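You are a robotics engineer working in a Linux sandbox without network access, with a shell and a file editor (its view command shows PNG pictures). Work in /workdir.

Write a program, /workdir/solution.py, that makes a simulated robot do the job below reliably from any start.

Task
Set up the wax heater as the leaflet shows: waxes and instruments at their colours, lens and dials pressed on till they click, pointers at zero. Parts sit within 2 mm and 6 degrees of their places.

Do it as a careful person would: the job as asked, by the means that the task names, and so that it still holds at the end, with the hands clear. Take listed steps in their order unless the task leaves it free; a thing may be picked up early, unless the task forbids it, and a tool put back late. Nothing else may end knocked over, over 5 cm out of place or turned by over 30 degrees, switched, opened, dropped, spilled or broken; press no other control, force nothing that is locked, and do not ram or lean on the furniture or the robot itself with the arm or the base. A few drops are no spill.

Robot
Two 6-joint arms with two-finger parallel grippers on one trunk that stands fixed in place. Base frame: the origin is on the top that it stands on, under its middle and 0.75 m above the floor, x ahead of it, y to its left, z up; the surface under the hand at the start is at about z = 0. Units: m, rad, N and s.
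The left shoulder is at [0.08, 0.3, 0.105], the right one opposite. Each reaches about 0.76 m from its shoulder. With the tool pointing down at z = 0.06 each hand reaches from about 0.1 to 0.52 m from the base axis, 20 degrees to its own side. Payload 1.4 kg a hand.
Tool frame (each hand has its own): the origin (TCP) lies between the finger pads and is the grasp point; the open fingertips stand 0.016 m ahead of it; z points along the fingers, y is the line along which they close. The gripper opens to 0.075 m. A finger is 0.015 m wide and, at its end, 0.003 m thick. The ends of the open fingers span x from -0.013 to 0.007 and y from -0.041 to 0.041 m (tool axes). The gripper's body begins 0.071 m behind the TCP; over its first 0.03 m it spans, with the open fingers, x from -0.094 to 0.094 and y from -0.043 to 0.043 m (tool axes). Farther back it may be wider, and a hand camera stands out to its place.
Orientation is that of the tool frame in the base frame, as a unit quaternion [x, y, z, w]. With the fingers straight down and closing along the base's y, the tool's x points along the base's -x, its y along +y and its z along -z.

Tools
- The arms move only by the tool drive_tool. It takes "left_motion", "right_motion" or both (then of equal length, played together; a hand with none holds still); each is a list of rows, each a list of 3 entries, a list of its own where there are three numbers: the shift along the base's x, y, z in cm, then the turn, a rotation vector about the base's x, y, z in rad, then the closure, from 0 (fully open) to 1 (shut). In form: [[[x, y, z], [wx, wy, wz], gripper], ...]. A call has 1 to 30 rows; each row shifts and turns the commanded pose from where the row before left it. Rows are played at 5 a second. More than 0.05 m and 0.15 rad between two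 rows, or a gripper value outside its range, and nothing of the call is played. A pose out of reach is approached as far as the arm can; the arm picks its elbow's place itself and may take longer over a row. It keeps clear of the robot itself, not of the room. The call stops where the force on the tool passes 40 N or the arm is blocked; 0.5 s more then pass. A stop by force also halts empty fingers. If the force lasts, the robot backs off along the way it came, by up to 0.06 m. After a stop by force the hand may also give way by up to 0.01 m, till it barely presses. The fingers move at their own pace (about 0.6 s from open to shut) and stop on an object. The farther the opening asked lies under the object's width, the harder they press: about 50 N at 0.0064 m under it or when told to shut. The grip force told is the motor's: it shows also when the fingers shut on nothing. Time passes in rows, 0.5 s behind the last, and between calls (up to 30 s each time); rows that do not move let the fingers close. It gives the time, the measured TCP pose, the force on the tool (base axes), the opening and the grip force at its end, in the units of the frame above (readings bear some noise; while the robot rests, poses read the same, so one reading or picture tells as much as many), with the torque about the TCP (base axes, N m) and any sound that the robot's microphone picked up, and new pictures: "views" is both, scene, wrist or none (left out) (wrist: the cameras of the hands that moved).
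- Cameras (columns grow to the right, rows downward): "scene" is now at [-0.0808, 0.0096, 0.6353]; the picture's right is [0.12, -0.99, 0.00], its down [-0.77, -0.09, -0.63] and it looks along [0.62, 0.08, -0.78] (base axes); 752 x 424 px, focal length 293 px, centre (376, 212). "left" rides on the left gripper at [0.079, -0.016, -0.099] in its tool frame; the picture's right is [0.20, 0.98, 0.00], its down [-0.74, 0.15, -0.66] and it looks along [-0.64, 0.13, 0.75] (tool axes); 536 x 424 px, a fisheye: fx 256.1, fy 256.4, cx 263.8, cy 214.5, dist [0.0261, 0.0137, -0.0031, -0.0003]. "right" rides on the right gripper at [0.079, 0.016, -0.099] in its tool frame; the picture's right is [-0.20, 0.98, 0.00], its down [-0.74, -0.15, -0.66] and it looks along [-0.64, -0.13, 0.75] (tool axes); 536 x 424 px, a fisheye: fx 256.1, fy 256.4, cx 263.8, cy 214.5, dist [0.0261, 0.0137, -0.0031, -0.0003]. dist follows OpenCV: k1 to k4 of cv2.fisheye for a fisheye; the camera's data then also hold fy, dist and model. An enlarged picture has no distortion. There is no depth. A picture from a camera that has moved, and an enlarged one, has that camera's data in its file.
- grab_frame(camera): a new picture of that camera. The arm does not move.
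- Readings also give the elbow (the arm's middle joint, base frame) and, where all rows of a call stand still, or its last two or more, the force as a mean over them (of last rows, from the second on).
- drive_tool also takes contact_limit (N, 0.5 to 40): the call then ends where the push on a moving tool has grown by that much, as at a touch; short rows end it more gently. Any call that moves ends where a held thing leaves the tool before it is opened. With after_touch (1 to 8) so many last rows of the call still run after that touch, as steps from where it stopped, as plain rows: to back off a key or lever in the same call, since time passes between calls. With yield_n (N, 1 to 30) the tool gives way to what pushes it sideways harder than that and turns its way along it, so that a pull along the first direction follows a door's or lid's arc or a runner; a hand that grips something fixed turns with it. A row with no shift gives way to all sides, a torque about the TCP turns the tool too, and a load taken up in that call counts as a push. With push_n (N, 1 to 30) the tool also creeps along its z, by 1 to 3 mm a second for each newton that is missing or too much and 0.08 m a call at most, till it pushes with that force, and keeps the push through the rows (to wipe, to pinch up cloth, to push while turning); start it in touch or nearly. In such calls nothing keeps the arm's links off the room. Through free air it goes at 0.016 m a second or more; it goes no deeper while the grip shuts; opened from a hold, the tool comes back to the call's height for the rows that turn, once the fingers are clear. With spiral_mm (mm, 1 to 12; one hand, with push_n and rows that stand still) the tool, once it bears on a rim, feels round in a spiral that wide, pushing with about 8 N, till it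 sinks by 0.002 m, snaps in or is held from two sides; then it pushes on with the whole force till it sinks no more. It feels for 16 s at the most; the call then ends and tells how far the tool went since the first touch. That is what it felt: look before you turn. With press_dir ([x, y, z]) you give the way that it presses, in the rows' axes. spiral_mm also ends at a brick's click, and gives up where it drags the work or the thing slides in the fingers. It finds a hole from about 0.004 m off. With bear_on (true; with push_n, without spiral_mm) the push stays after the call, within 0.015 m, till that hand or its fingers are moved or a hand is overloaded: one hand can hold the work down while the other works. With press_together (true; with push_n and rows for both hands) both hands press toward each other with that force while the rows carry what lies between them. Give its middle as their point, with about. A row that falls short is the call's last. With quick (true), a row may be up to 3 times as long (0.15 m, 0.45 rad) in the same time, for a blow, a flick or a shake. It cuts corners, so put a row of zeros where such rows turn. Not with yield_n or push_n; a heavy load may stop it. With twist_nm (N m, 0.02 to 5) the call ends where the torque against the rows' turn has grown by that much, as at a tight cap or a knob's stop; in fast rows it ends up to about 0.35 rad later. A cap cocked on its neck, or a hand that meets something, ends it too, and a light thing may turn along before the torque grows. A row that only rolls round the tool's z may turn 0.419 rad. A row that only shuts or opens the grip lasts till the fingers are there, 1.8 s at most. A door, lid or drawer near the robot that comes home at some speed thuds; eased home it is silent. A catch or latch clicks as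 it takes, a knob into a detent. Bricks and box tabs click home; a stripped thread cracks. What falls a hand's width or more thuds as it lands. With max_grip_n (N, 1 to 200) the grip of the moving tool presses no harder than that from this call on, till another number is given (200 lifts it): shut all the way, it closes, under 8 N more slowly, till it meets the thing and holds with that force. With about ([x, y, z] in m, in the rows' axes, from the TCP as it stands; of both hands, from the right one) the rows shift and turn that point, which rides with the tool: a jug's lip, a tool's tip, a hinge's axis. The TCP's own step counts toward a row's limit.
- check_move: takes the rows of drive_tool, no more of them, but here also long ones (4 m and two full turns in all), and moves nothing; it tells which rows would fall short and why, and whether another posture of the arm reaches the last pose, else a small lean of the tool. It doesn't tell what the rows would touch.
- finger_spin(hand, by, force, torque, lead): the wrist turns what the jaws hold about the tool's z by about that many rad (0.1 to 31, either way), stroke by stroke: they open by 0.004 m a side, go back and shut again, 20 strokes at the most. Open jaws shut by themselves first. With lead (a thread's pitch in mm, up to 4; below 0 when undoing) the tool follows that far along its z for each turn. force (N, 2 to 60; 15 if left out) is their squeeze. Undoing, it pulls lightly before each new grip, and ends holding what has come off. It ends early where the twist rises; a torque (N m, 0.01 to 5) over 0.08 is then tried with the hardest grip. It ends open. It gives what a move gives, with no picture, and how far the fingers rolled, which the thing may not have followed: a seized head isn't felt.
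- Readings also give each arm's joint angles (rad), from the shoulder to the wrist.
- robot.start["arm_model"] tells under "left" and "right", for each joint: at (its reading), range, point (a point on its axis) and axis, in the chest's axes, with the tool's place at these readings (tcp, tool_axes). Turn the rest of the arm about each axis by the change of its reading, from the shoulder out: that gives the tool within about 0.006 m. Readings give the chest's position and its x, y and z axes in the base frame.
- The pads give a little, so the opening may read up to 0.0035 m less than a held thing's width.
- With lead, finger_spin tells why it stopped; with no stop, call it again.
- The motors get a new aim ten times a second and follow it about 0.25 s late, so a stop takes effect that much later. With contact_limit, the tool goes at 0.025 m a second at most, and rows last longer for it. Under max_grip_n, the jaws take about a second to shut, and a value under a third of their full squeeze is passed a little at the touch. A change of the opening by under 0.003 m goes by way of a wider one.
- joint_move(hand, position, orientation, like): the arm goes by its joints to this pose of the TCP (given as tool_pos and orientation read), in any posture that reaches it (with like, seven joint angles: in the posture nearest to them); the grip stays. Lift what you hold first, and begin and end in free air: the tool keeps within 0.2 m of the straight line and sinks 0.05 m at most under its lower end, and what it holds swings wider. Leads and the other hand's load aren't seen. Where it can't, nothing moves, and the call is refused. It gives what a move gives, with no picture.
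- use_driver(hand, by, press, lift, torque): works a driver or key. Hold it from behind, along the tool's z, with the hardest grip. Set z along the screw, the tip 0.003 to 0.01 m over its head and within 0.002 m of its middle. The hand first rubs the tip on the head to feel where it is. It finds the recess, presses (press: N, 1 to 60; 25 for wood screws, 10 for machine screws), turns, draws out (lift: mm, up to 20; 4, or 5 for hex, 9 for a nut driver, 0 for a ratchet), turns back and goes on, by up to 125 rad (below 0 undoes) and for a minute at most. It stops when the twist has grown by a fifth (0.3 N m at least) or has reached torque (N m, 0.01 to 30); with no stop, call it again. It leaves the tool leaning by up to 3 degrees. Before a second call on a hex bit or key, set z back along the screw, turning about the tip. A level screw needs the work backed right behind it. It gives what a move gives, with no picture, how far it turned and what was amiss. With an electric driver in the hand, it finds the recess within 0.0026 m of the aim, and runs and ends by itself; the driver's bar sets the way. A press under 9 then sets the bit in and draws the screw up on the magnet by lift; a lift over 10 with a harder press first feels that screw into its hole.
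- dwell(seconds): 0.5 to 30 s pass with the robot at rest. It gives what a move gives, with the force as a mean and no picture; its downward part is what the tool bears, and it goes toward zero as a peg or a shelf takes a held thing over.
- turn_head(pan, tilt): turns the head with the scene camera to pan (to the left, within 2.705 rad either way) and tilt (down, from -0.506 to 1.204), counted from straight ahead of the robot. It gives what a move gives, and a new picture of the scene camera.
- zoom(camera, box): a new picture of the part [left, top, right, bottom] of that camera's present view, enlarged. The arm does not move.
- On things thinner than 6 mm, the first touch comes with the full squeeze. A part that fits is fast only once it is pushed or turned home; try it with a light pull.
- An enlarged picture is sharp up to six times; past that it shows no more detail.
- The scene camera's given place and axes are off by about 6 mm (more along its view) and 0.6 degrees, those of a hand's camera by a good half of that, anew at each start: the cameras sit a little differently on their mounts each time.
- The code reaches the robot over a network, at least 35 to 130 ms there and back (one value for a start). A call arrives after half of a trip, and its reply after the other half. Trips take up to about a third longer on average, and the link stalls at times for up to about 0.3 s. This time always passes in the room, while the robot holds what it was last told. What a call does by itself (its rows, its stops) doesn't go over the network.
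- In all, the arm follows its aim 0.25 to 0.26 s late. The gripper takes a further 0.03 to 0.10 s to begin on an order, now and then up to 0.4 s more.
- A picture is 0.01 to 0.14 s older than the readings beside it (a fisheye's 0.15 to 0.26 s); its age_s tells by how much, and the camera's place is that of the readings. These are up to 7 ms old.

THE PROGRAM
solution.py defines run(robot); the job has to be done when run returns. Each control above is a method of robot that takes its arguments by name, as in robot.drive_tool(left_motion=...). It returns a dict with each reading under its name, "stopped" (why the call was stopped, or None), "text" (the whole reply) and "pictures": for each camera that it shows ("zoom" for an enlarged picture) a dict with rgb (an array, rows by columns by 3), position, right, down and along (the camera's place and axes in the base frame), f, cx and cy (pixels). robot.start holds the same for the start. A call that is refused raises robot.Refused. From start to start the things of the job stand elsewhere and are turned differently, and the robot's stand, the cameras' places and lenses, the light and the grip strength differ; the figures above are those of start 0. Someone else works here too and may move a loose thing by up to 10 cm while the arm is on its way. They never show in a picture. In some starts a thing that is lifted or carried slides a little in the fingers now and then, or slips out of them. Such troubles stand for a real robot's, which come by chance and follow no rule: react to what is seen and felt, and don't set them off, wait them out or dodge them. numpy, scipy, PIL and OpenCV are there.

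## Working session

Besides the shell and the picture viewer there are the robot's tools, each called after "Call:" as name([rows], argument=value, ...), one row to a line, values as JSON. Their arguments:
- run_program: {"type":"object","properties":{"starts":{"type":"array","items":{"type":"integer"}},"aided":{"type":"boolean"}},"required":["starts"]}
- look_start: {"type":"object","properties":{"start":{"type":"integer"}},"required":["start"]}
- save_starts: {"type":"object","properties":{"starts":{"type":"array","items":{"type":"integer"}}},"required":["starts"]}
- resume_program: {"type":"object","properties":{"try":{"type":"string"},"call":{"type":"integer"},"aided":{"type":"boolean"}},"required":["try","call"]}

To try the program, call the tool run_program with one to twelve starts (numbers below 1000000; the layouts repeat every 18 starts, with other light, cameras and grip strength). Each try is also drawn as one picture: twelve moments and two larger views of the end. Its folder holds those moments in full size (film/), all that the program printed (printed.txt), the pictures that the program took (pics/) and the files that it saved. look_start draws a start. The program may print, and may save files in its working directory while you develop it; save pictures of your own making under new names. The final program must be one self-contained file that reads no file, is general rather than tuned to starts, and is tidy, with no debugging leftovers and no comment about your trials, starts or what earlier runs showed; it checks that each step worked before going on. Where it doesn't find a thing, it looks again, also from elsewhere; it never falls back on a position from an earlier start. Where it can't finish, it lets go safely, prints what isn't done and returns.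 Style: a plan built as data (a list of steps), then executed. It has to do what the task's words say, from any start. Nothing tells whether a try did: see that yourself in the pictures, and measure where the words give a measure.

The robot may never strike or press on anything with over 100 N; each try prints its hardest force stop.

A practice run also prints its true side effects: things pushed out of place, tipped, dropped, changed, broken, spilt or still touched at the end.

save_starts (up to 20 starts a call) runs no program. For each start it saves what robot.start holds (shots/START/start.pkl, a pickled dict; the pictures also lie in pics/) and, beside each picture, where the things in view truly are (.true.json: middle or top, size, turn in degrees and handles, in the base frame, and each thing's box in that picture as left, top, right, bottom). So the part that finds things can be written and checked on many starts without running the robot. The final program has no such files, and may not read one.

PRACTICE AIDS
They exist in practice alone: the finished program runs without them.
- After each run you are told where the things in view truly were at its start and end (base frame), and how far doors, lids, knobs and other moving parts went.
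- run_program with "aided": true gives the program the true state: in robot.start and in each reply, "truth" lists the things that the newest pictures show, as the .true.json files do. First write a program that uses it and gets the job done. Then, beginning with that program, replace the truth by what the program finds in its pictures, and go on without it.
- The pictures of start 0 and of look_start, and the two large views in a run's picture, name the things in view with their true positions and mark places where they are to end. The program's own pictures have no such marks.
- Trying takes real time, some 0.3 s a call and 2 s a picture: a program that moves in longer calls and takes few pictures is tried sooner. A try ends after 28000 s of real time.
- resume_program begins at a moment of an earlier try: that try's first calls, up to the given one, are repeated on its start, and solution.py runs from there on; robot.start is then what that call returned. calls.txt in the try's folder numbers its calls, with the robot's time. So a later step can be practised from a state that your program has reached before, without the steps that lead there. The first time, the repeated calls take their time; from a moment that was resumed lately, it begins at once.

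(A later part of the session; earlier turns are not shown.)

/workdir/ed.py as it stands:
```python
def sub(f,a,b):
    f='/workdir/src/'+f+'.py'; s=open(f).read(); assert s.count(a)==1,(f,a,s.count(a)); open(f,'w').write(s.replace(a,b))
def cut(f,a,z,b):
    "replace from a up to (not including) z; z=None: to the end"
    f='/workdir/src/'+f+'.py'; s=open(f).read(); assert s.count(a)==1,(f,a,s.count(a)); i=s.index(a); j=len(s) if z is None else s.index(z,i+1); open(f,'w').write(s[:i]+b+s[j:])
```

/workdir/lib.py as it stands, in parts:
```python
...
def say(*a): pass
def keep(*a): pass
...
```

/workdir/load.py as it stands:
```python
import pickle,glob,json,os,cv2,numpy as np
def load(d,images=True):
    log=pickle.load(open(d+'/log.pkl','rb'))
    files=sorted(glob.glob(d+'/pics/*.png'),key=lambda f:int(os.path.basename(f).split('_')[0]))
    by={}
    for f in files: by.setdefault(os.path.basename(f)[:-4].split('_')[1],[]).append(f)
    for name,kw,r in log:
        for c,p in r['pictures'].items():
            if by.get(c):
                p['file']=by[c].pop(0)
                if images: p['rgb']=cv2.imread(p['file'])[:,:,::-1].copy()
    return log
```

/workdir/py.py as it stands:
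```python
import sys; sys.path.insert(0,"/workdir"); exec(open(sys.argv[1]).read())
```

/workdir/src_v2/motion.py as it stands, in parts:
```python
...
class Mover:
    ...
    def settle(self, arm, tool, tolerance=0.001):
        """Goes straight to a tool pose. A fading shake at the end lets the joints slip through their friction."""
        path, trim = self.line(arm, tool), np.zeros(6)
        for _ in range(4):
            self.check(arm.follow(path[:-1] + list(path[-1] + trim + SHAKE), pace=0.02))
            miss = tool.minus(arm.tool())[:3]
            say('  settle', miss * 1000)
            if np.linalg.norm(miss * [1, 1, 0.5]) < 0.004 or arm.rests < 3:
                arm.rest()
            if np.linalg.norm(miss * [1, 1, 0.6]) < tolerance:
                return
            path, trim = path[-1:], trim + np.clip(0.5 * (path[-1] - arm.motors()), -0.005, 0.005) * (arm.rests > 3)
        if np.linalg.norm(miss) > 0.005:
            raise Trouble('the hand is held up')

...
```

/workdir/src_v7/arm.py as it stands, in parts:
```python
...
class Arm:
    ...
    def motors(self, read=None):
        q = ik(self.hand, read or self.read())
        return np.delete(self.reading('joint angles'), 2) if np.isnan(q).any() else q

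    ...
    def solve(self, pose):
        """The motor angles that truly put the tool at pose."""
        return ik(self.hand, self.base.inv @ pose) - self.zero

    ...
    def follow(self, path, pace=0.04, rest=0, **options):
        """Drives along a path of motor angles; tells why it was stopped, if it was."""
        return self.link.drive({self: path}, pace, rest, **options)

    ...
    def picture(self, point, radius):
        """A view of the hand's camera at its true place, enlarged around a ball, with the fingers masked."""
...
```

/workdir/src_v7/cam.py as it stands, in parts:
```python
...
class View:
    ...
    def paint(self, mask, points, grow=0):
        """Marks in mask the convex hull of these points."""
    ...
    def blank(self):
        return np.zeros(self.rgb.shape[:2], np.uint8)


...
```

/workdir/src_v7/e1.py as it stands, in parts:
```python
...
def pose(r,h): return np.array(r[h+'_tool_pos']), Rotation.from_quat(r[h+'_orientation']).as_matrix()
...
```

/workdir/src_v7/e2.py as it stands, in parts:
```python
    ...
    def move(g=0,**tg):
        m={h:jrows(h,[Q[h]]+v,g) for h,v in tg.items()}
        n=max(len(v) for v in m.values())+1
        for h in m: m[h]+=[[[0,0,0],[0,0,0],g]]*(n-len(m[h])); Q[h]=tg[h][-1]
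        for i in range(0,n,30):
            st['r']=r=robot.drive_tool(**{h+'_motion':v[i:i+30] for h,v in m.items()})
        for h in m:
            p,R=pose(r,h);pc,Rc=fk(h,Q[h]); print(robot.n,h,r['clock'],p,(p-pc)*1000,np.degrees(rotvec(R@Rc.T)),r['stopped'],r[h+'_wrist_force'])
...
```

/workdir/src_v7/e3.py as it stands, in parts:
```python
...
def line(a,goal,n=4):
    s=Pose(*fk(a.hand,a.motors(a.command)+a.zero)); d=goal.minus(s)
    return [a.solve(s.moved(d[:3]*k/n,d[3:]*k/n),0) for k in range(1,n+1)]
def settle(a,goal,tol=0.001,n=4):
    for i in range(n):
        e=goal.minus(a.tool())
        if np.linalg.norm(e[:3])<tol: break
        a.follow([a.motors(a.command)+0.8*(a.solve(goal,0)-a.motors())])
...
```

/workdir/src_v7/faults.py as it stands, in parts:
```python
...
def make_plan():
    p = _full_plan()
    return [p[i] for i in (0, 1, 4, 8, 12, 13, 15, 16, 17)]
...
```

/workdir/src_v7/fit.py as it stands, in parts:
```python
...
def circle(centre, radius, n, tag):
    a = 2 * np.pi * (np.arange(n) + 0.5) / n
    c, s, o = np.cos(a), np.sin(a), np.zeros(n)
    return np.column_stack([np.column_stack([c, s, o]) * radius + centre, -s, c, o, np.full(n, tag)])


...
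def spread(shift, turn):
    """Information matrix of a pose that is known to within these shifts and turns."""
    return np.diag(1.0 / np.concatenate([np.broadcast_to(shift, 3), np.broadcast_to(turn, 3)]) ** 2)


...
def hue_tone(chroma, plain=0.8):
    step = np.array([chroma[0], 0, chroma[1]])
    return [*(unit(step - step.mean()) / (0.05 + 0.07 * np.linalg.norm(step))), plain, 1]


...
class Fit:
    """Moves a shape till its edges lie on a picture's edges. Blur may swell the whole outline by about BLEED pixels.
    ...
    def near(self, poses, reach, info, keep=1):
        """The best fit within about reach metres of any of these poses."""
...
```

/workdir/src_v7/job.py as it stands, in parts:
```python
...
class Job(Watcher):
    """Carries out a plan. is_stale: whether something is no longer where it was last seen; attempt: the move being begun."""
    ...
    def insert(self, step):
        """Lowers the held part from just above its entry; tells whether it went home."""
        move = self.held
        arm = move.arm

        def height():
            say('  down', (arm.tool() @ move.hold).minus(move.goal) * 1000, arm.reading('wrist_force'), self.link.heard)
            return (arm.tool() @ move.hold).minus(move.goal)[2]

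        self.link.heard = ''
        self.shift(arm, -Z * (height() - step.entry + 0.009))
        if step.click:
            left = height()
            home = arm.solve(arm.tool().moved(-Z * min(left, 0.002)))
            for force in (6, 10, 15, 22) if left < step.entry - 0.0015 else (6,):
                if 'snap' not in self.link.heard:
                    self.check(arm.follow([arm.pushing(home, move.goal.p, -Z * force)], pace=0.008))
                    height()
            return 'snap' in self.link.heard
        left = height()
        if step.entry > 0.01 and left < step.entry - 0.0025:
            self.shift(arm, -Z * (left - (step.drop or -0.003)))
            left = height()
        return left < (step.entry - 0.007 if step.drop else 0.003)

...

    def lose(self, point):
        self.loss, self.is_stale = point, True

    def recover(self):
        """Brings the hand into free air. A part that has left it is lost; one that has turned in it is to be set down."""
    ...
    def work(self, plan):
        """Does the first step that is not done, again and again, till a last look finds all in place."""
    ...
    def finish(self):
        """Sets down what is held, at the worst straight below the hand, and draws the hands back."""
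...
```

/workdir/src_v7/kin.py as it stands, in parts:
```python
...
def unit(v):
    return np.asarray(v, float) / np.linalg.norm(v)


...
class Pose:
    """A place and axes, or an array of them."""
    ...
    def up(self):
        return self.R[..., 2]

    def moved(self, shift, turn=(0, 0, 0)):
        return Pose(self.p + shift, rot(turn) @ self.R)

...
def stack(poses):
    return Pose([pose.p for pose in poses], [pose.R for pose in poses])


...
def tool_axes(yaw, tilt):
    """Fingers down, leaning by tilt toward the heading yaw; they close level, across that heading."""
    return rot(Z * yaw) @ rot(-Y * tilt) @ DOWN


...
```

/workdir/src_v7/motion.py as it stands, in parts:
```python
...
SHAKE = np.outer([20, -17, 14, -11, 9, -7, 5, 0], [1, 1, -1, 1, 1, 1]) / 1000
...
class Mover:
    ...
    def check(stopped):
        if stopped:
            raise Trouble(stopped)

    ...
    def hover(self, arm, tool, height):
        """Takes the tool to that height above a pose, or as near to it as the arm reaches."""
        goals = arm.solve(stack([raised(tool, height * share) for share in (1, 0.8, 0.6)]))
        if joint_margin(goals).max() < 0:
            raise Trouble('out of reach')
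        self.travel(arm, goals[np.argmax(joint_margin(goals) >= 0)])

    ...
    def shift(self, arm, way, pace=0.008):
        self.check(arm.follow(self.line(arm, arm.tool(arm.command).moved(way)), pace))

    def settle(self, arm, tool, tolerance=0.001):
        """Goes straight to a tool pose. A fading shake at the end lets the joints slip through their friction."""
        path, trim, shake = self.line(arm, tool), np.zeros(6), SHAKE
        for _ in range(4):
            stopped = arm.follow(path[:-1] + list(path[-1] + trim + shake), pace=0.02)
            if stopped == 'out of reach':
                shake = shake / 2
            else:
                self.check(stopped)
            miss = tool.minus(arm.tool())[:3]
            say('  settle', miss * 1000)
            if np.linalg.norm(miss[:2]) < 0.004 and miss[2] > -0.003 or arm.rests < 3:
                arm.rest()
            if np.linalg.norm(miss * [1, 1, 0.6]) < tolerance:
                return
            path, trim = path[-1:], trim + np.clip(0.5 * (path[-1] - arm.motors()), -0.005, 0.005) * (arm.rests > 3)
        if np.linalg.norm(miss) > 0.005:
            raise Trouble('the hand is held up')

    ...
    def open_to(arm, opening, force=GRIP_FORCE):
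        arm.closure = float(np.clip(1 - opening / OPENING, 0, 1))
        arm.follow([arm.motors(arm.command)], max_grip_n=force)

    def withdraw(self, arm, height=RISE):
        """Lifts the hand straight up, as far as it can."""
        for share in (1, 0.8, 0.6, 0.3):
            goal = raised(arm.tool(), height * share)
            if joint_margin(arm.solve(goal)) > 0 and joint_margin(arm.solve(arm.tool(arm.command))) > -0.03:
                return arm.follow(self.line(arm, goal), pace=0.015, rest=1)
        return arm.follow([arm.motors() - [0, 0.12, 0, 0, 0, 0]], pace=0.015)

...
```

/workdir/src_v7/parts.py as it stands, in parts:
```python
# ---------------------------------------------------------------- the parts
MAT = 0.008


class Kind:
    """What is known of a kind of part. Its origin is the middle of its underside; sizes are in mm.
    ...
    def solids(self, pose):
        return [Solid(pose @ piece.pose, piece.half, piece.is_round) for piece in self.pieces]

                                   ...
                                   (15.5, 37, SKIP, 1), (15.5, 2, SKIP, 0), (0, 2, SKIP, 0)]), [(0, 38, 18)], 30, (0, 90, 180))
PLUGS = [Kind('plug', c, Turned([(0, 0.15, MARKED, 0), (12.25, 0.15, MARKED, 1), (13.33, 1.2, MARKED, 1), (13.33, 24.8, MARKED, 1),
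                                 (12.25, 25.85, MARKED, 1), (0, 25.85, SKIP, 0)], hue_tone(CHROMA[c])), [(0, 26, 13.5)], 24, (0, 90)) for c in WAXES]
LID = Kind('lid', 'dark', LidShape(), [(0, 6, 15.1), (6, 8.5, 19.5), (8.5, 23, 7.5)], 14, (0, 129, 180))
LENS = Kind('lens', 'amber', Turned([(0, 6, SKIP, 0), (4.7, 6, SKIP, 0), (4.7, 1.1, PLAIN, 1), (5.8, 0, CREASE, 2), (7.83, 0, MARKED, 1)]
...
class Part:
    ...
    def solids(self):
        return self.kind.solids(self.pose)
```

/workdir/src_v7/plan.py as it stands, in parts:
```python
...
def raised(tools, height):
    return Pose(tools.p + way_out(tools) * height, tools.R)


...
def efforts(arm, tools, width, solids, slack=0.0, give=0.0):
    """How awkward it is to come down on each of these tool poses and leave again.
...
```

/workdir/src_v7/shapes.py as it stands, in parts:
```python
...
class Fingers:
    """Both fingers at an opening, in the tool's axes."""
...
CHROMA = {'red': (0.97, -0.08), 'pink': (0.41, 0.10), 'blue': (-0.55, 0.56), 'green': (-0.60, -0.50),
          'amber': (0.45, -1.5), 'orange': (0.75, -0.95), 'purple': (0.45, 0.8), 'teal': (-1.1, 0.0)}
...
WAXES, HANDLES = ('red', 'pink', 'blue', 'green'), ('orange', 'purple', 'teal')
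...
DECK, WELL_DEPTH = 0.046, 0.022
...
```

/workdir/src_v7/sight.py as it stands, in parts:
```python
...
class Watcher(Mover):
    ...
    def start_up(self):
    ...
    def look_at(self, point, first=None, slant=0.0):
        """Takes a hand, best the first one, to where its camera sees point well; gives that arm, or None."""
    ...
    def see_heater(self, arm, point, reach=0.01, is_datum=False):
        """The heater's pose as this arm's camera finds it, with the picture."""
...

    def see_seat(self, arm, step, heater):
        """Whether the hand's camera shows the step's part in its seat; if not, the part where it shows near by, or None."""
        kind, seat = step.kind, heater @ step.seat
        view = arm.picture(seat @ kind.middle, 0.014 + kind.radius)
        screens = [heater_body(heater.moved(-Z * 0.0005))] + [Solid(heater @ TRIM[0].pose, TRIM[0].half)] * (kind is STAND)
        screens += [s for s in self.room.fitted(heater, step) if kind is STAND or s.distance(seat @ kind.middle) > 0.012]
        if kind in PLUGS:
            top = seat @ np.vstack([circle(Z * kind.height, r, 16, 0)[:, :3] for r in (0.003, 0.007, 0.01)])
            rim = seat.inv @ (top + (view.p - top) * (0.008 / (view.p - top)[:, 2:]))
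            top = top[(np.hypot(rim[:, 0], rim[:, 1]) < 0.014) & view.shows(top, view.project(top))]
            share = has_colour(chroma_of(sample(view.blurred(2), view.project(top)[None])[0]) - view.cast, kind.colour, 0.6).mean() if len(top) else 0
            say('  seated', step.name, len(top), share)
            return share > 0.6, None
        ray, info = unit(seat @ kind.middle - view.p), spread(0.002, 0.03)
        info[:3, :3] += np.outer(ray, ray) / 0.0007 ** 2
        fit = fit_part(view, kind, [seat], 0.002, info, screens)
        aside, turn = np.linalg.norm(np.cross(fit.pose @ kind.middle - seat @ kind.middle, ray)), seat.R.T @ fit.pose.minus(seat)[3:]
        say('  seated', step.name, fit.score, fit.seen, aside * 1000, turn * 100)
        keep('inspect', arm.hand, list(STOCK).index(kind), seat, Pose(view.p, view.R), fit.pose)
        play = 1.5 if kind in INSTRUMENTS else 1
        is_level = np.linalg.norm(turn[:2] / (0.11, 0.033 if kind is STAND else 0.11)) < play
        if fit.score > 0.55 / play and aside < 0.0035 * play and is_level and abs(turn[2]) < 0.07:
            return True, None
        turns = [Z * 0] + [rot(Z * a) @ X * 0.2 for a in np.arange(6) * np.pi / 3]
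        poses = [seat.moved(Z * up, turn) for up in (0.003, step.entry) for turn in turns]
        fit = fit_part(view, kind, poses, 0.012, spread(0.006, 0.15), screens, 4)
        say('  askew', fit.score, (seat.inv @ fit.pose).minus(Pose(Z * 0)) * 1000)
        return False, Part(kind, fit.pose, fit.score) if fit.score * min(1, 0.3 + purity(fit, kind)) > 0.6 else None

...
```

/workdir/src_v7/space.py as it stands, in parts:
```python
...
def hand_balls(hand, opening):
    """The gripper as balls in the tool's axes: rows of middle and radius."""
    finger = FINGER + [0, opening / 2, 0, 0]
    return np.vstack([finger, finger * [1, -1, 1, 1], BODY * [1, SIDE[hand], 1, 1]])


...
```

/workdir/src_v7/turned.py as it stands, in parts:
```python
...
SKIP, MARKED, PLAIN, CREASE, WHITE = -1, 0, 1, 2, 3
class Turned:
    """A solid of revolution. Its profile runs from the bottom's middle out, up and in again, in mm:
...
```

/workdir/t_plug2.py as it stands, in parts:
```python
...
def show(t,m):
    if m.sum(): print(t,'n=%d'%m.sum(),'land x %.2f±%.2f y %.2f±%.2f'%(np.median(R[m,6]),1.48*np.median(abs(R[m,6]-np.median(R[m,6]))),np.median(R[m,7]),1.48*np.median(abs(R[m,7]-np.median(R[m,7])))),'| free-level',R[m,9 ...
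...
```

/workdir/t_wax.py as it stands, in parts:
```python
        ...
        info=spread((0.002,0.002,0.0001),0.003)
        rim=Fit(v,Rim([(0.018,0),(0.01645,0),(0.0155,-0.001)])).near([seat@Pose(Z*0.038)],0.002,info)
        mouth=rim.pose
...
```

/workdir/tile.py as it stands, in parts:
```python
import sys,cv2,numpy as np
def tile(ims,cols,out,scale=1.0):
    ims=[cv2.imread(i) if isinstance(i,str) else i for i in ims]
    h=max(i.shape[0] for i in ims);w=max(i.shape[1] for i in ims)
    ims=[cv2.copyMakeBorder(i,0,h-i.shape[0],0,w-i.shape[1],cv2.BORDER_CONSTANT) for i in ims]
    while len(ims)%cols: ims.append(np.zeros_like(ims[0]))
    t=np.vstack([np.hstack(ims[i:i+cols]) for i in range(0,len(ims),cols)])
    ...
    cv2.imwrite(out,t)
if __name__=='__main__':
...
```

View /tmp/t.png

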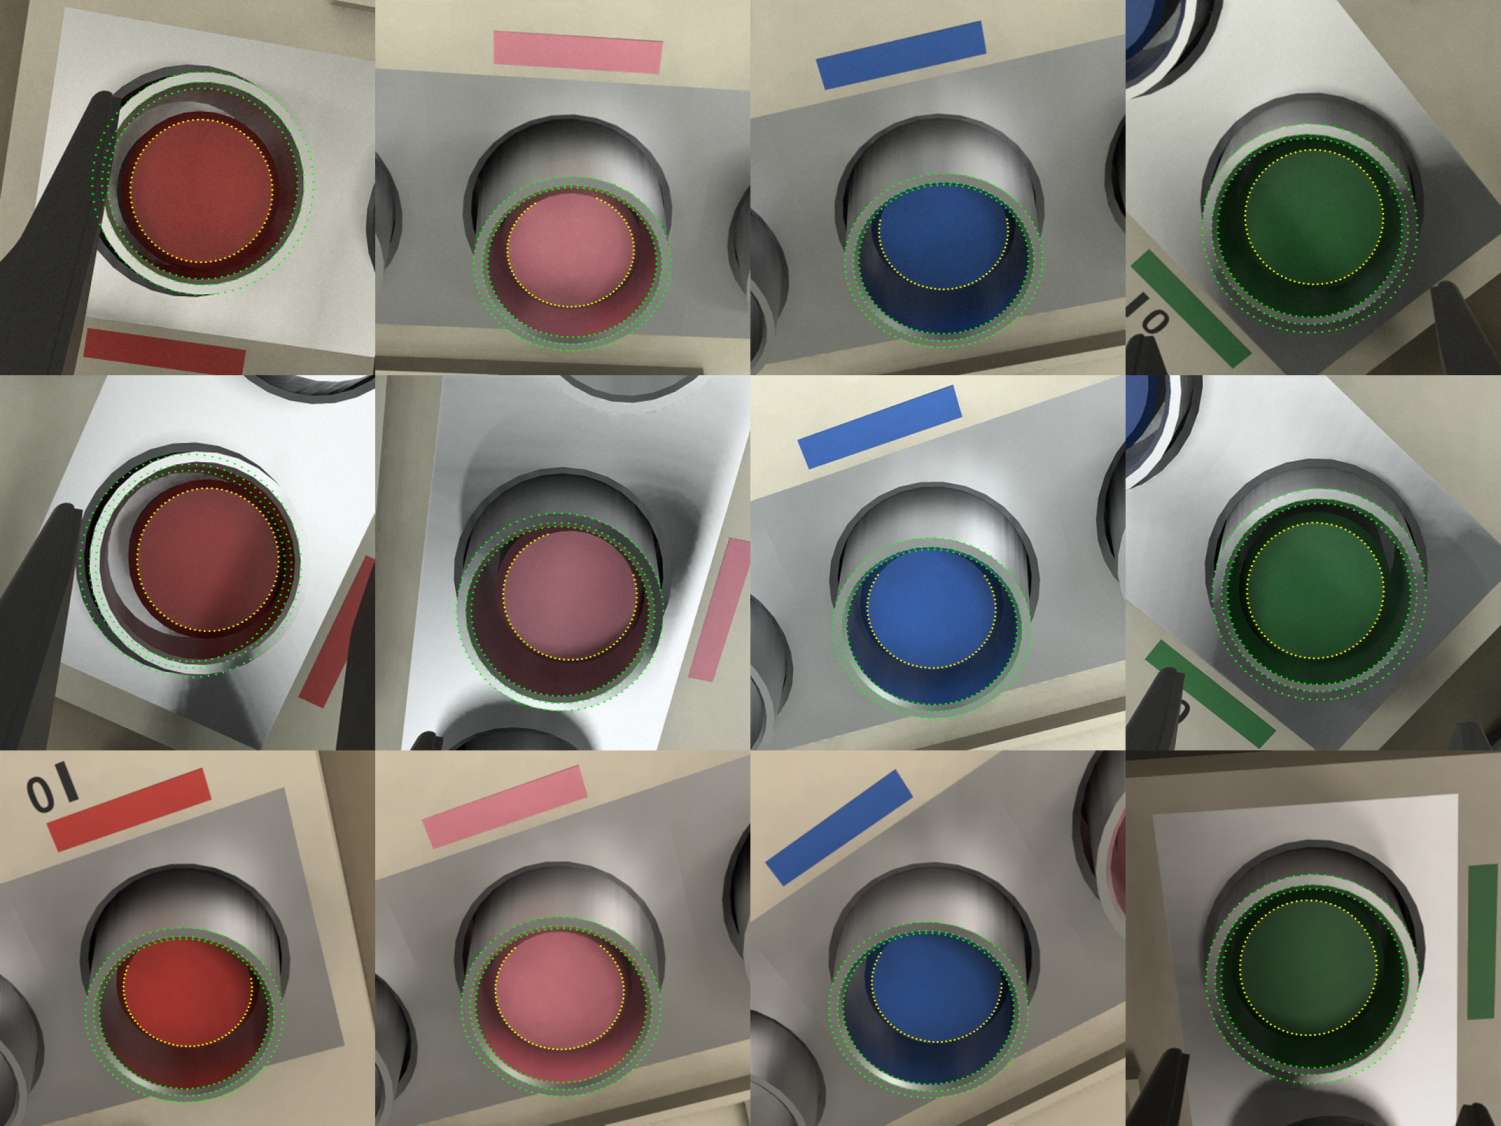

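```bash
cd /workdir; sed -i 's/Rim(\[(0.018,0),(0.01645,0),(0.0155,-0.001)\])/Rim([(0.018,0),(0.01645,0)])/; s/if .019. in d and len(ims)<12: .*/if np.hypot(*off[:2])>2.1 and len(ims)<6: ims.append(draw(top,None,1.2,draw(rim,None,1.2,rad=3),(0,255,255),3))/; s/tile(ims,4,.\/tmp\/t.png.,0.7)/tile(ims,3,"\/tmp\/t.png",1)/' t_wax.py; python3 py.py t_wax.py | head -7 | cut -c1-400
```

```text
128 [0.06 0.23 0.27 0.31 0.35 0.37 0.38 0.39 0.42 0.43 0.52 0.56 0.57 0.59 0.62 0.67 0.7  0.72 0.72 0.74 0.82 0.83 0.86 0.87 0.9  0.94 0.98 0.98 0.99 1.05 1.06 1.07 1.11
 1.12 1.13 1.13 1.17 1.2  1.22 1.22 1.22 1.22 1.24 1.27 1.27 1.28 1.28 1.29 1.3  1.3  1.34 1.35 1.36 1.38 1.39 1.39 1.41 1.42 1.43 1.43 1.44 1.46 1.48 1.49 1.5  1.5
 1.5  1.52 1.52 1.52 1.53 1.55 1.56 1.56 1.57 1.57 1.57 1.62 1.64 1.65 1.68 1.7  1.7  1.7  1.71 1.72 1.74 1.75 1.76 1.77 1.77 1.78 1.78 1.81 1.85 1.86 1.92 1.95 1.96
 1.96 1.99 2.   2.   2.   2.01 2.01 2.02 2.04 2.06 2.08 2.09 2.1  2.11 2.12 2.16 2.25 2.25 2.26 2.28 2.32 2.47 2.49 2.72 2.81 2.81 3.27 3.49 3.7 ]
pot [0.1 0.2 0.3 0.4 0.5 0.5 0.5 0.6 0.6 0.6 0.7 0.7 0.8 0.9 0.9 0.9 1.  1.  1.1 1.3 1.6 2.3]
scores [0.4498 0.7679] [0.8342 0.9845]
68 red [ 1.6 -1.1 -8. ] 0.44 1.00 5 | 68 pink [ 0.1  1.5 -8. ] 0.69 0.98 33 | 68 blue [-0.5 -1.6 -8. ] 0.69 0.90 34 | 68 green [ 0.5  0.3 -8. ] 0.85 0.98 19 | 71 red [ 1.8 -3.  -8. ] 0.51 1.00 4 | 71 pink [ 0.6 -1.6 -8. ] 0.92 0.99 24 | 71 blue [ 0.3 -0.1 -8. ] 0.72 0.98 31 | 71 green [ 2.  -1.8 -8. ] 0.45 0.99 16 | 72 red [-0.9 -1.1 -8. ] 0.74 0.93 33 | 72 pink [ 0.7  0.7 -8. ] 0.71 0.98 31 | 72 
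```

View /tmp/t.png

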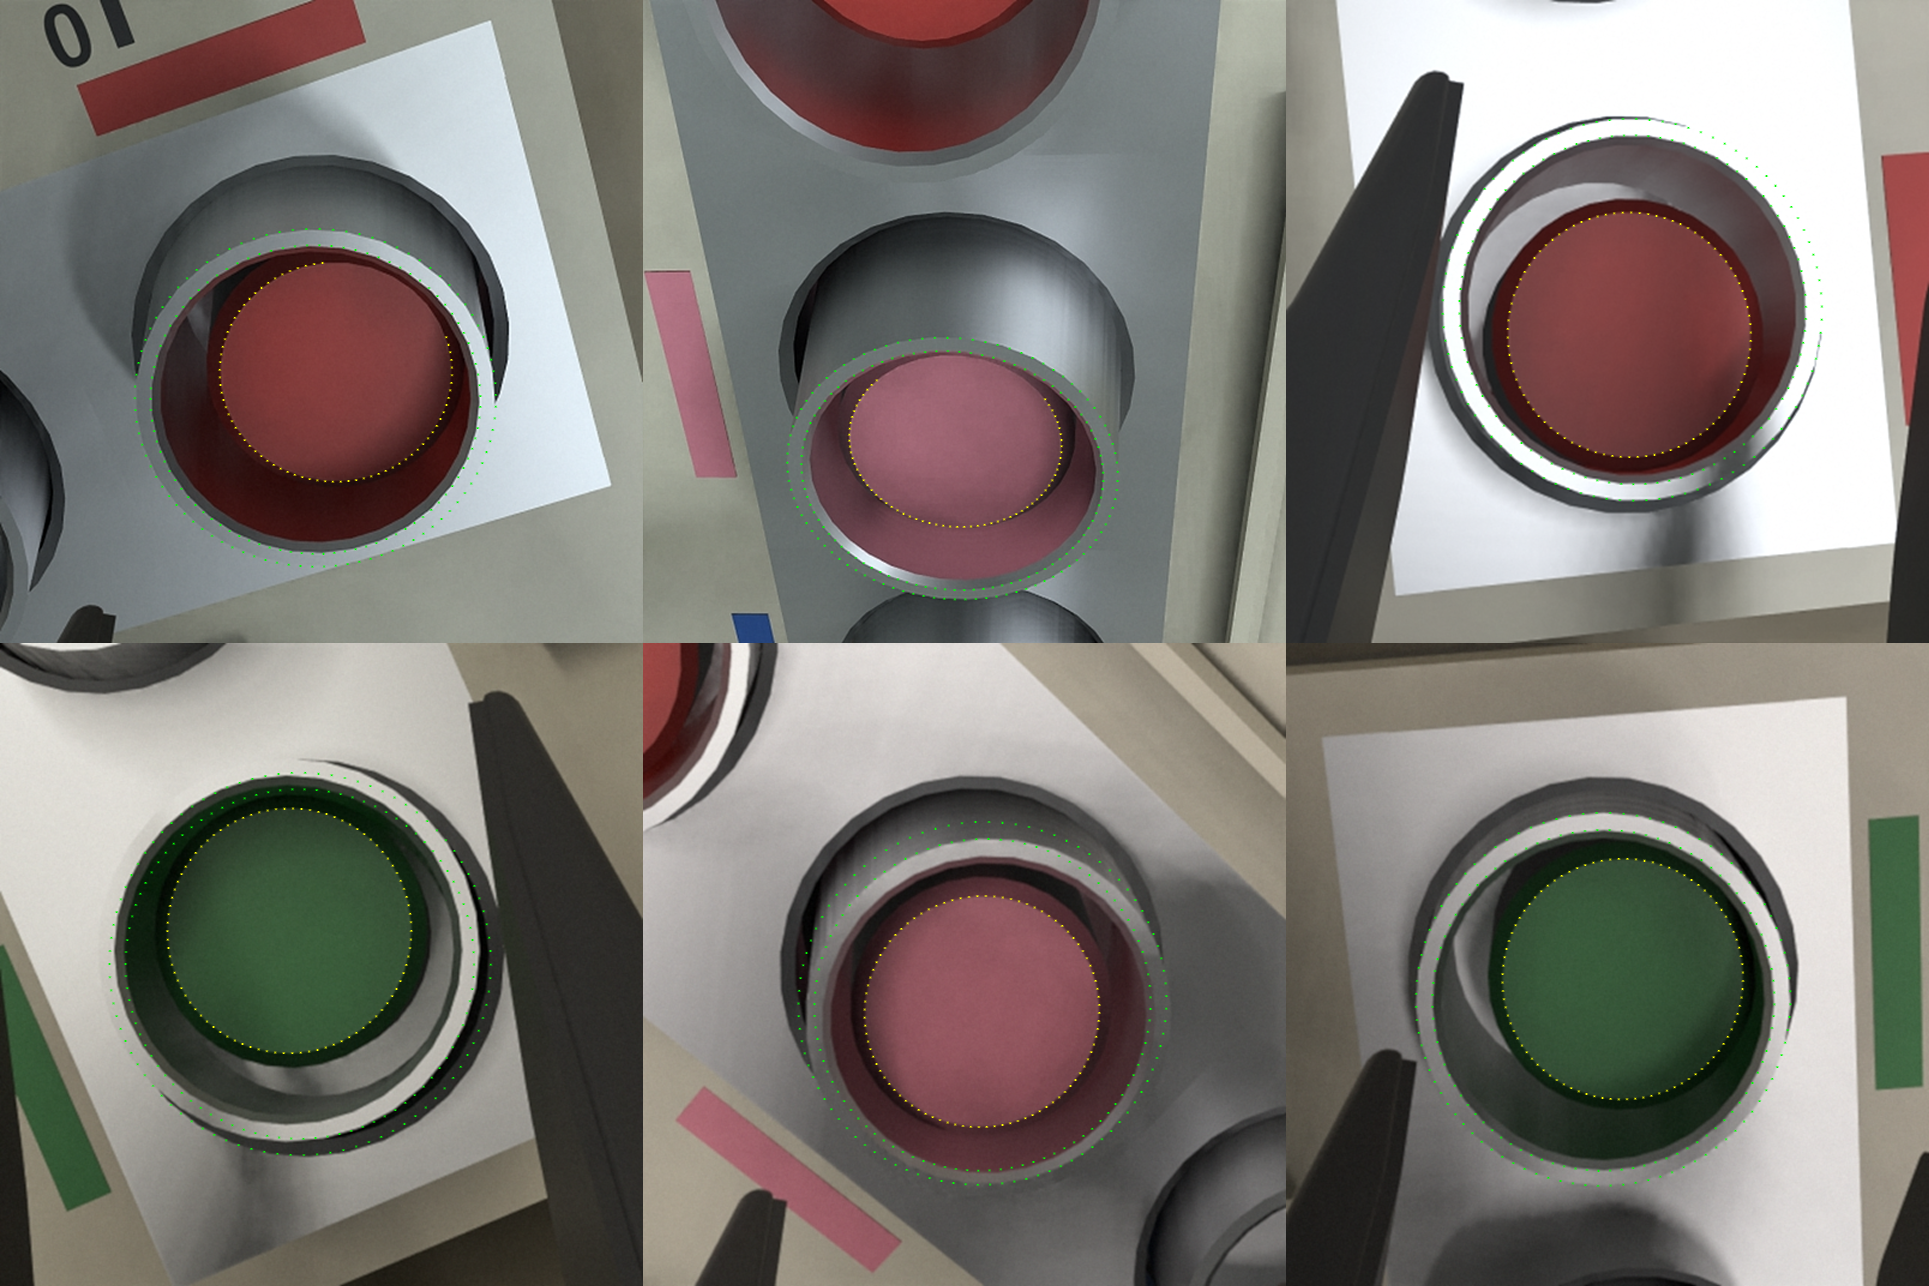

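```bash
cd /workdir
cat src/space.py; grep -n "class Finger" -A42 src/shapes.py; cat src/dev.py mk.sh ed.py; grep -n "class Room" -A75 src/survey.py
```

```text
# ---------------------------------------------------------------- free space
def beam(a, b, half):
    along = unit(b - a)
    across = unit(np.cross(along, Z + 1e-3 * X))
    return Solid(Pose((a + b) / 2, np.column_stack([along, across, np.cross(along, across)])), (np.linalg.norm(b - a) / 2 + half, half, half))


def bones(hand, q):
    """An arm's bulk, without its base."""
    shoulder, elbow, wrist, centre, tcp, R = chain(hand, q)
    tool = Pose(tcp, R)
    return [beam(shoulder, elbow, 0.034), beam(elbow, wrist, 0.04), beam(wrist, centre, 0.036), Solid(Pose(elbow), (0.055,) * 3),
            Solid(tool @ Pose((-0.04, 0, -0.06)), (0.06, 0.05, 0.08)), beam(tool @ (0, 0, -0.125), tool @ (0.095, -0.019 * SIDE[hand], -0.114), 0.022)]


BASES = [Solid(Pose(foot(hand) + Z * 0.06), (0.052, 0.052, 0.085), True) for hand in SIDE]
BASES += [Solid(Pose((0.015, 0, 0)), (0.052, 0.052, 0.05), True)]
POST = beam(np.array([0.015, 0, 0.05]), np.array([-0.2, 0, 0.6]), 0.02)
COLUMNS = [Solid(Pose(foot(hand)), (0.052, 0.052, 0.28), True) for hand in SIDE] + [BASES[-1], POST]
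BASE_PLATES = [Solid(Pose(foot(hand)), (0.036, 0.1, 0.003)) for hand in SIDE]

FINGER = np.array([(x, y, z, r) for z, x0, x1, n, y, r in (
    (14.7, -4.7, 5.2, 3, 1.3, 1.3), (10, -8.3, 5, 4, 1.9, 1.9), (4, -13, 4.5, 4, 2.6, 2.5), (-3, -19, 4, 5, 3.4, 3), (-11, -26, 4, 5, 4.2, 3.6),
    (-20, -35, 3, 5, 6, 5.5), (-30, -44, 1, 5, 8.3, 7.5), (-41, -53, 0, 4, 11.3, 10), (-56, -86, -2, 6, 14, 13)) for x in np.linspace(x0, x1, n)]) / 1000
BODY = np.array([(x, y, -79, 19) for x in (-86, -58, -31, -3) for y in (-28, 0, 28)] + [(-44, 0, -110, 34), (-44, 0, -140, 36), (-44, 0, -180, 50)]
                + [(x, -0.2 * x, -120, 15) for x in (10, 35, 60)] + [(95, -19, -114, 22)]) / 1000


def hand_balls(hand, opening):
    """The gripper as balls in the tool's axes: rows of middle and radius."""
    finger = FINGER + [0, opening / 2, 0, 0]
    return np.vstack([finger, finger * [1, -1, 1, 1], BODY * [1, SIDE[hand], 1, 1]])


def clearance(tools, balls, solids, most=0.03, table=True):
    """How far the balls stay from the solids and the table, at each of these tool poses."""
    points = tools @ balls[:, :3]
    least = np.minimum((points[..., 2] - balls[:, 3]).min(-1) + (not table), most)
    middle = balls[:, :3].mean(0)
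    reach = (np.linalg.norm(balls[:, :3] - middle, axis=1) + balls[:, 3]).max() + most
    middles, low = (tools @ middle[None])[:, 0], (points[..., 2] - balls[:, 3]).min(0, initial=1.0)
    for solid in solids:
        rows = np.flatnonzero((solid.distance(middles) < reach) & (least > -0.003))
        used = np.flatnonzero(low < solid.corners()[:, 2].max() + most)
        if len(rows) and len(used):
            least[rows] = np.minimum(least[rows], (solid.distance(points[rows[:, None], used]) - balls[used, 3]).min(-1))
    return least


TRIM = [Solid(Pose((0, FRAME_Y, DECK)), (0.0586, 0.0157, 0.005)), Solid(Pose(STUB), (0.0045, 0.0045, 0.006), True)]
TRIM += [Solid(Pose(p), (0.003, 0.003, 0.009), True) for p in SHAFTS]


class Room:
    """What stands on the table. done: the steps whose parts sit on the heater; ghosts: finds that proved false."""

    def __init__(self):
        self.heater, self.eye = None, None
        self.mats, self.sides, self.leaflet, self.holders = [], [], [], []
        self.loose, self.done, self.ghosts = [], [], []

    def level(self, point):
        """The height of what lies under a point."""
        under = [s for s in self.mats + BASE_PLATES + [heater_body(self.heater)] if s.distance(point * [1, 1, 0] + Z * 0.001) < 0]
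        return max([s.pose.p[2] + s.half[2] for s in under], default=0.0)

    def fitted(self, heater, without=None):
        """The solids of the parts that sit on a heater at that pose."""
        return [s for step in self.done if step is not without for s in step.kind.solids(heater @ step.seat)]

    def is_under_lid(self, step):
        return step.kind is not LID and any(lid.kind is LID and np.allclose(step.seat.p[:2], lid.seat.p[:2]) for lid in self.done)

    def on_show(self):
        """The steps done whose parts lie open to knocks: a wax is safe in its pot, and a pot under its lid."""
        return [step for step in self.done if step.kind not in PLUGS and not self.is_under_lid(step)]

    def heater_shape(self):
        return HeaterShape(self.fitted(Pose(Z * 0)))

    def unfitted(self):
        return {kind: n - sum(step.kind is kind for step in self.done) for kind, n in STOCK.items()}

    def doubts(self, part):
        """Whether a find may well be false: a weak one, above all if it seems overturned or its kind was found falsely before."""
        is_odd = part.pose.up[2] < 0.5 and part.kind not in PLUGS or any(ghost.kind is part.kind for ghost in self.ghosts)
        return not part.is_checked and part.score < (0.66 if is_odd else 0.58)

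    def missing(self):
        return {kind: n - sum(part.kind is kind for part in self.loose) for kind, n in self.unfitted().items()}

    def lacks(self, kinds):
        return any(self.missing()[kind] > 0 for kind in kinds)

    def solids(self, without=None):
        heater = [heater_body(self.heater)] + [Solid(self.heater @ s.pose, s.half, s.is_round) for s in TRIM] + self.fitted(self.heater)
        parts = [s for part in self.loose if part is not without for s in part.solids()]
        return BASES + BASE_PLATES + [POST] + self.mats + self.sides + self.leaflet + self.holders + heater + parts
45:class Fingers:
46-    """Both fingers at an opening, in the tool's axes."""
47-    tones = [DARK_TONE]
48-    SECTIONS = ((-54, -65, 7.7, 3.5, 24.5), (-13, -31, 7.4, 0.8, 7.7), (14.8, -6, 6.5, 0, 3), (16, -4.5, 5.5, 0.1, 2))
49-
50-    def __init__(self, opening):
51-        half = opening * 500
52-        self.both = [Lofted([(z, x0, x1, *sorted((s * (y0 + half), s * (y1 + half)))) for z, x0, x1, y0, y1 in self.SECTIONS],
53-                            0.0006) for s in (1, -1)]
54-
55-    def edges(self, eye):
56-        rows = np.vstack([finger.edges(eye) for finger in self.both])
57-        return rows[rows[:, 2] > -0.03]
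58-
59-
60-class DialShape(Turned):
61-    """The dial, with its pointer along y and twelve ribs round its lower part."""
62-
63-    def __init__(self):
64-        super().__init__([(0, 0, MARKED, 0), (12.47, 0, MARKED, 0), (12.47, 11.3, MARKED, 0), (12.47, 14.5, MARKED, 1),
65-                          (11.03, 16, MARKED, 1), (0, 16, SKIP, 0)])
66-        self.pointer = rectangle(-0.0013, 0.0013, 0.0019, 0.0112, 0.0162, 0.0007, WHITE)
67-
68-    def edges(self, eye):
69-        rows = super().edges(eye)
70-        rib = np.where(rows[:, 5] == 0, np.abs(np.cos(6 * np.arctan2(rows[:, 1], rows[:, 0]))), 0.75)
71-        rows[:, :2] *= 1 + 0.049 * (rib * (rows[:, 2] < 0.0113))[:, None]
72-        return np.vstack([rows, self.pointer[:len(self.pointer) * (eye[2] > 0.03)]])
73-
74-
75-class LidShape(Turned):
76-    """The lid: a dark knob on a clear disc, through which its spigot shows."""
77-
78-    def __init__(self):
79-        knob = [(6.45, 8.9, MARKED, 3), (7.6, 21.9, MARKED, 1), (6.5, 23, MARKED, 1), (0, 23, SKIP, 0)]
80-        super().__init__([(0, 6, SKIP, 0), (19.5, 6, PLAIN, 0), (19.5, 8, PLAIN, 1)] + knob)
81-        self.knob = Turned([(0, 8.9, SKIP, 0)] + knob)
82-        self.spigot = Turned([(0, 0, SKIP, 0), (13, 0, CREASE, 0), (15.1, 2.65, CREASE, 0), (15.1, 6, CREASE, 0), (0, 6, SKIP, 0)])
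83-
84-    def edges(self, eye):
85-        under = self.spigot.edges(eye)
86-        return np.vstack([super().edges(eye), under[~self.knob.hides(under[:, :3], eye)]])
87-

# ---- development logging (not part of the final program)
import pickle, time as _time, resource
CAP = 1100
class Logged:
    def __init__(s, robot):
        s._r = robot; s.start = robot.start; s.Refused = robot.Refused; s.log = [('start', {}, s._strip(robot.start))]; s.n = 0
    def _strip(s, r):
        o = {k: v for k, v in r.items() if k != 'pictures'}
        o['pictures'] = {c: {k: v for k, v in p.items() if k != 'rgb'} for c, p in (r.get('pictures') or {}).items()}
        return o
    def __getattr__(s, name):
        def call(**kw):
            s.n += 1
            if s.n > CAP: raise SystemError('call cap')
            try:
                r = getattr(s._r, name)(**kw)
            except s.Refused as e:
                s.log.append((name, kw, {'refused': str(e), 'pictures': {}})); raise
            s.log.append((name, kw, s._strip(r)))
            return r
        return call
    def dump(s):
        pickle.dump(s.log, open('log.pkl', 'wb'))
np.set_printoptions(precision=1,suppress=True,linewidth=200,legacy='1.25')
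_OUT=open('out.txt','w'); _KEPT=[]; _LOG=[None]
def say(*a): print('[%d]'%_LOG[0].n,*['%.3g'%x if isinstance(x,(float,np.floating)) else x for x in a],file=_OUT,flush=True)
def _plain(x):
    if isinstance(x,Pose): return ('Pose',x.p,x.R)
    return tuple(_plain(y) for y in x) if isinstance(x,(list,tuple)) else x
def keep(*a): _KEPT.append((_LOG[0].n,)+_plain(a))
def _dev(go):
    def run(robot):
        robot=_LOG[0]=Logged(robot); t=_time.process_time()
        try: go(robot)
        except Exception:
            import traceback; say(traceback.format_exc())
        finally:
            say('cpu',_time.process_time()-t,'MB',resource.getrusage(0).ru_maxrss//1000); robot.dump(); pickle.dump(_KEPT,open('kept.pkl','wb'))
    return run
run=_dev(run)
cd /workdir; [ $# = 0 ] && set plan motion sight job
cat $(for f in kin cam fit turned shapes parts survey space arm "$@" dev; do echo src/$f.py; done) > solution.py
def sub(f,a,b):
    f='/workdir/src/'+f+'.py'; s=open(f).read(); assert s.count(a)==1,(f,a,s.count(a)); open(f,'w').write(s.replace(a,b))
def cut(f,a,z,b):
    "replace from a up to (not including) z; z=None: to the end"
    f='/workdir/src/'+f+'.py'; s=open(f).read(); assert s.count(a)==1,(f,a,s.count(a)); i=s.index(a); j=len(s) if z is None else s.index(z,i+1); open(f,'w').write(s[:i]+b+s[j:])
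```

```bash
cd /workdir; cat > /tmp/e.py <<'EOF'
from ed import *
cut('parts',"PLUGS = [Kind(","LID = Kind(","""PLUGS = [Kind('plug', c, Turned([(0, 0, MARKED, 0), (12, 0, MARKED, 1), (13.5, 1.5, MARKED, 1), (13.5, 24.5, MARKED, 1),
                                 (12, 26, MARKED, 1), (0, 26, SKIP, 0)], hue_tone(CHROMA[c])), [(0, 26, 13.5)], 24, (0, 90)) for c in WAXES]
""")
sub('shapes',"class LidShape(Turned):",'''class WaxTop:
    """The flat top of a wax in its pot, where it is lighter than the chamfer round it."""
    tones = [[2.5, 2.5, 2.5, 1.5, 1]]

    @staticmethod
    def edges(eye):
        return circle(Z * 0, 0.012, 90, 0)


class LidShape(Turned):''')
sub('sight',"    def see_seat(self, arm, step, heater):",'''    def see_wax(self, arm, step):
        """Where the top of the step's wax should be and how far it lies off that, or None if it does not show."""
        heater, _ = self.see_heater(arm, self.room.heater @ step.seat.p * [1, 1, 0] + Z * DECK)
        top = heater @ step.seat @ Pose(Z * step.kind.height)
        view = arm.picture(top.p, 0.026)
        view.mask |= 1 - view.paint(view.blank(), top @ circle(Z * WAX_DEPTH, 0.0148, 32, 0)[:, :3])
        fit = Fit(view, WaxTop).near([top], 0.003, spread((0.003, 0.003, 0.0001), 0.003), 2)
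        say('  wax', fit.score, fit.seen, (fit.pose.p - top.p) * 1000, np.degrees(np.arccos(unit(view.p - top.p)[2])))
        keep('wax', arm.hand, -2, fit.pose, Pose(view.p, view.R), fit.score, top, fit.seen)
        return (top.p, (fit.pose.p - top.p) * [1, 1, 0]) if fit.score > 0.7 and fit.seen > 0.45 else None

    def see_seat(self, arm, step, heater):''')
sub('sight',"(0.008 / (view.p - top)[:, 2:])","(WAX_DEPTH / (view.p - top)[:, 2:])")
sub('parts',"MAT = 0.008\n","MAT, WAX_DEPTH = 0.008, 0.008\n")
sub('motion',"def settle(self, arm, tool, tolerance=0.001):","def settle(self, arm, tool, tolerance=0.001, shake=SHAKE):")
sub('motion',"path, trim, shake = self.line(arm, tool), np.zeros(6), SHAKE","path, trim = self.line(arm, tool), np.zeros(6)")
sub('job',"""            left = height()
        return left < (step.entry - 0.007 if step.drop else 0.003)
""","""            left = height()
        if step.drop and left < step.drop + 0.002:
            self.settle(arm, (move.goal @ move.hold.inv).moved(Z * step.drop), 0.0006, SHAKE[4:])
        return left < (step.entry - 0.007 if step.drop else 0.003)
""")
EOF
PYTHONPATH=. python3 /tmp/e.py
cat > t_x.py <<'EOF'
from lib import *
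for lean in range(-30,61,10):
    R=tool_axes(0,np.radians(lean))
    b=hand_balls('left',0); P=b[:,:3]@R.T; low=(P[:,2]-b[:,3]).min(); u=P[:,2]-b[:,3]*0.7<low+0.009
    x0,x1=(P[u,0]-b[u,3]).min(),(P[u,0]+b[u,3]).max(); m=P[u].mean(0); c=P[np.argmin(P[:,2]-b[:,3])]
    print(lean,'span',np.round([x0*1000,x1*1000],1),'mid %.1f mean %.1f contact %.1f'%((x0+x1)*500,m[0]*1000,c[0]*1000),'reach from mean %.1f'%((np.linalg.norm((P[u]-m)[:,:2],axis=1)+b[u,3]).max()*1000))
EOF
python3 py.py t_x.py
```

```text
-30 span [-13.2  21. ] mid 3.9 mean -0.6 contact -3.3 reach from mean 21.8
-20 span [-11.2  13.3] mid 1.1 mean -0.8 contact -0.6 reach from mean 14.4
-10 span [-9.  14.6] mid 2.8 mean 0.4 contact 2.1 reach from mean 14.5
0 span [-6.9 10.2] mid 1.7 mean 0.8 contact 4.7 reach from mean 9.6
10 span [-5.1 11.8] mid 3.4 mean 2.9 contact -2.6 reach from mean 9.2
20 span [-3.2 10.7] mid 3.8 mean 3.8 contact 0.1 reach from mean 7.4
30 span [-1.2 12.7] mid 5.7 mean 5.8 contact 2.8 reach from mean 7.4
40 span [-3.4 14.3] mid 5.5 mean 5.9 contact 5.5 reach from mean 9.8
50 span [-170.4    9.2] mid -80.6 mean -44.2 contact -148.4 reach from mean 127.0
60 span [-168.2 -124.2] mid -146.2 mean -146.2 contact -146.2 reach from mean 22.0
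```

```bash
cd /workdir; cat > /tmp/e.py <<'EOF'
from ed import *
sub('job',"    def lose(self, point):",'''    def drag(self, point, way, depth=0.004, gain=1.0, lift=0.02):
        """Bears lightly on a point in a pot with the shut fingertips, and draws them along a level way."""
        tips = np.vstack([finger.rings.reshape(-1, 3) for finger in Fingers(0).both])
        axes = [tool_axes(spin, lean) for spin in np.arange(24) * np.pi / 12 for lean in np.radians([0, 10, 20, 30, 40])]
        tools = stack([Pose(point - [*(R @ (-0.001, 0, 0.011))[:2], (tips @ R[2]).min()], R) for R in axes])
        costs = np.array([efforts(arm, tools, 0, self.room.solids(), WAX_DEPTH + 0.005, 0.0015) + (arm is not self.busy)
                          + 0.5 * np.linalg.norm(tools.R - arm.tool().R, axis=(1, 2)) for arm in self.arms])
        self.check(np.isinf(costs.min()) and 'out of reach')
        a, i = np.unravel_index(costs.argmin(), costs.shape)
        arm, tool = self.arms[a], tools[i]
        self.hover(arm, tool, WAX_DEPTH + 0.025)
        self.open_to(arm, 0)
        self.settle(arm, tool.moved(Z * (WAX_DEPTH + 0.004)))
        log = [arm.tool()]
        self.shift(arm, -Z * (WAX_DEPTH + 0.004 + depth), 0.005)
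        start = arm.tool()
        log.append(start)
        lead = Z * 0
        for _ in range(8):
            left = (way - (arm.tool().p - start.p)) * [1, 1, 0]
            if np.linalg.norm(left) < 0.0005:
                break
            self.shift(arm, left * gain)
            log.append(arm.tool())
        before = arm.tool()
        self.check(arm.follow([arm.motors()] + [arm.solve(raised(arm.tool(), 0.02))], pace=lift))
        keep('drag', arm.hand, -2, tool, way, depth, gain, lift, log)
        say('  drag', way * 1000, int(np.degrees(np.arccos(-tool.up[2]))), 'start', (start.p - tool.p) * 1000, [tuple(((T.p - start.p) * 1000).round(1)) for T in log[2:]])
        self.withdraw(arm, 0.04)
        return arm

    def lose(self, point):''')
EOF
PYTHONPATH=. python3 /tmp/e.py
cat > src/e9.py <<'EOF'

def run(robot):
    job=Job(robot); job.start_up(); room=job.room; plan=make_plan()
    rng=np.random.default_rng(int(abs(robot.start['left_tool_pos'][2])*1e4+abs(robot.start['right_tool_pos'][2])*1e6))
    i=rng.integers(4); step=plan[4+i]
    job.work([plan[i],step]); target=Z*0; n=0
    while robot.n<520 and n<60:
        n+=1
        try:
            arm=job.busy; here=job.see_wax(arm,step); seen=here
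            if here is None or n%3==0:
                arm=job.look_at(room.heater@step.seat.p*[1,1,0]+Z*0.054,arm,0.2); seen=job.see_wax(arm,step) or here
            if seen is None: say('NOT SEEN'); continue
            top,off=seen
            say('OFF',off*1000,'miss',(off-target)*1000)
            a=rng.random()*7
            target=Z*0 if np.linalg.norm(off)>0.001 else 0.002*np.array([np.cos(a),np.sin(a),0])
            way=target-off
            job.drag(top+off-unit(way)*0.002*(1 if target.any() else 0.5),way,rng.choice([0.003,0.005,0.007]),rng.choice([0.7,1.0]),rng.choice([0.02,0.006]))
        except Trouble as t:
            say('TROUBLE',t); job.recover()
    job.finish()
EOF
sh mk.sh plan motion sight job e9; python3 -c "import solution" && rm -f out.txt
```

```text
(no output)
```

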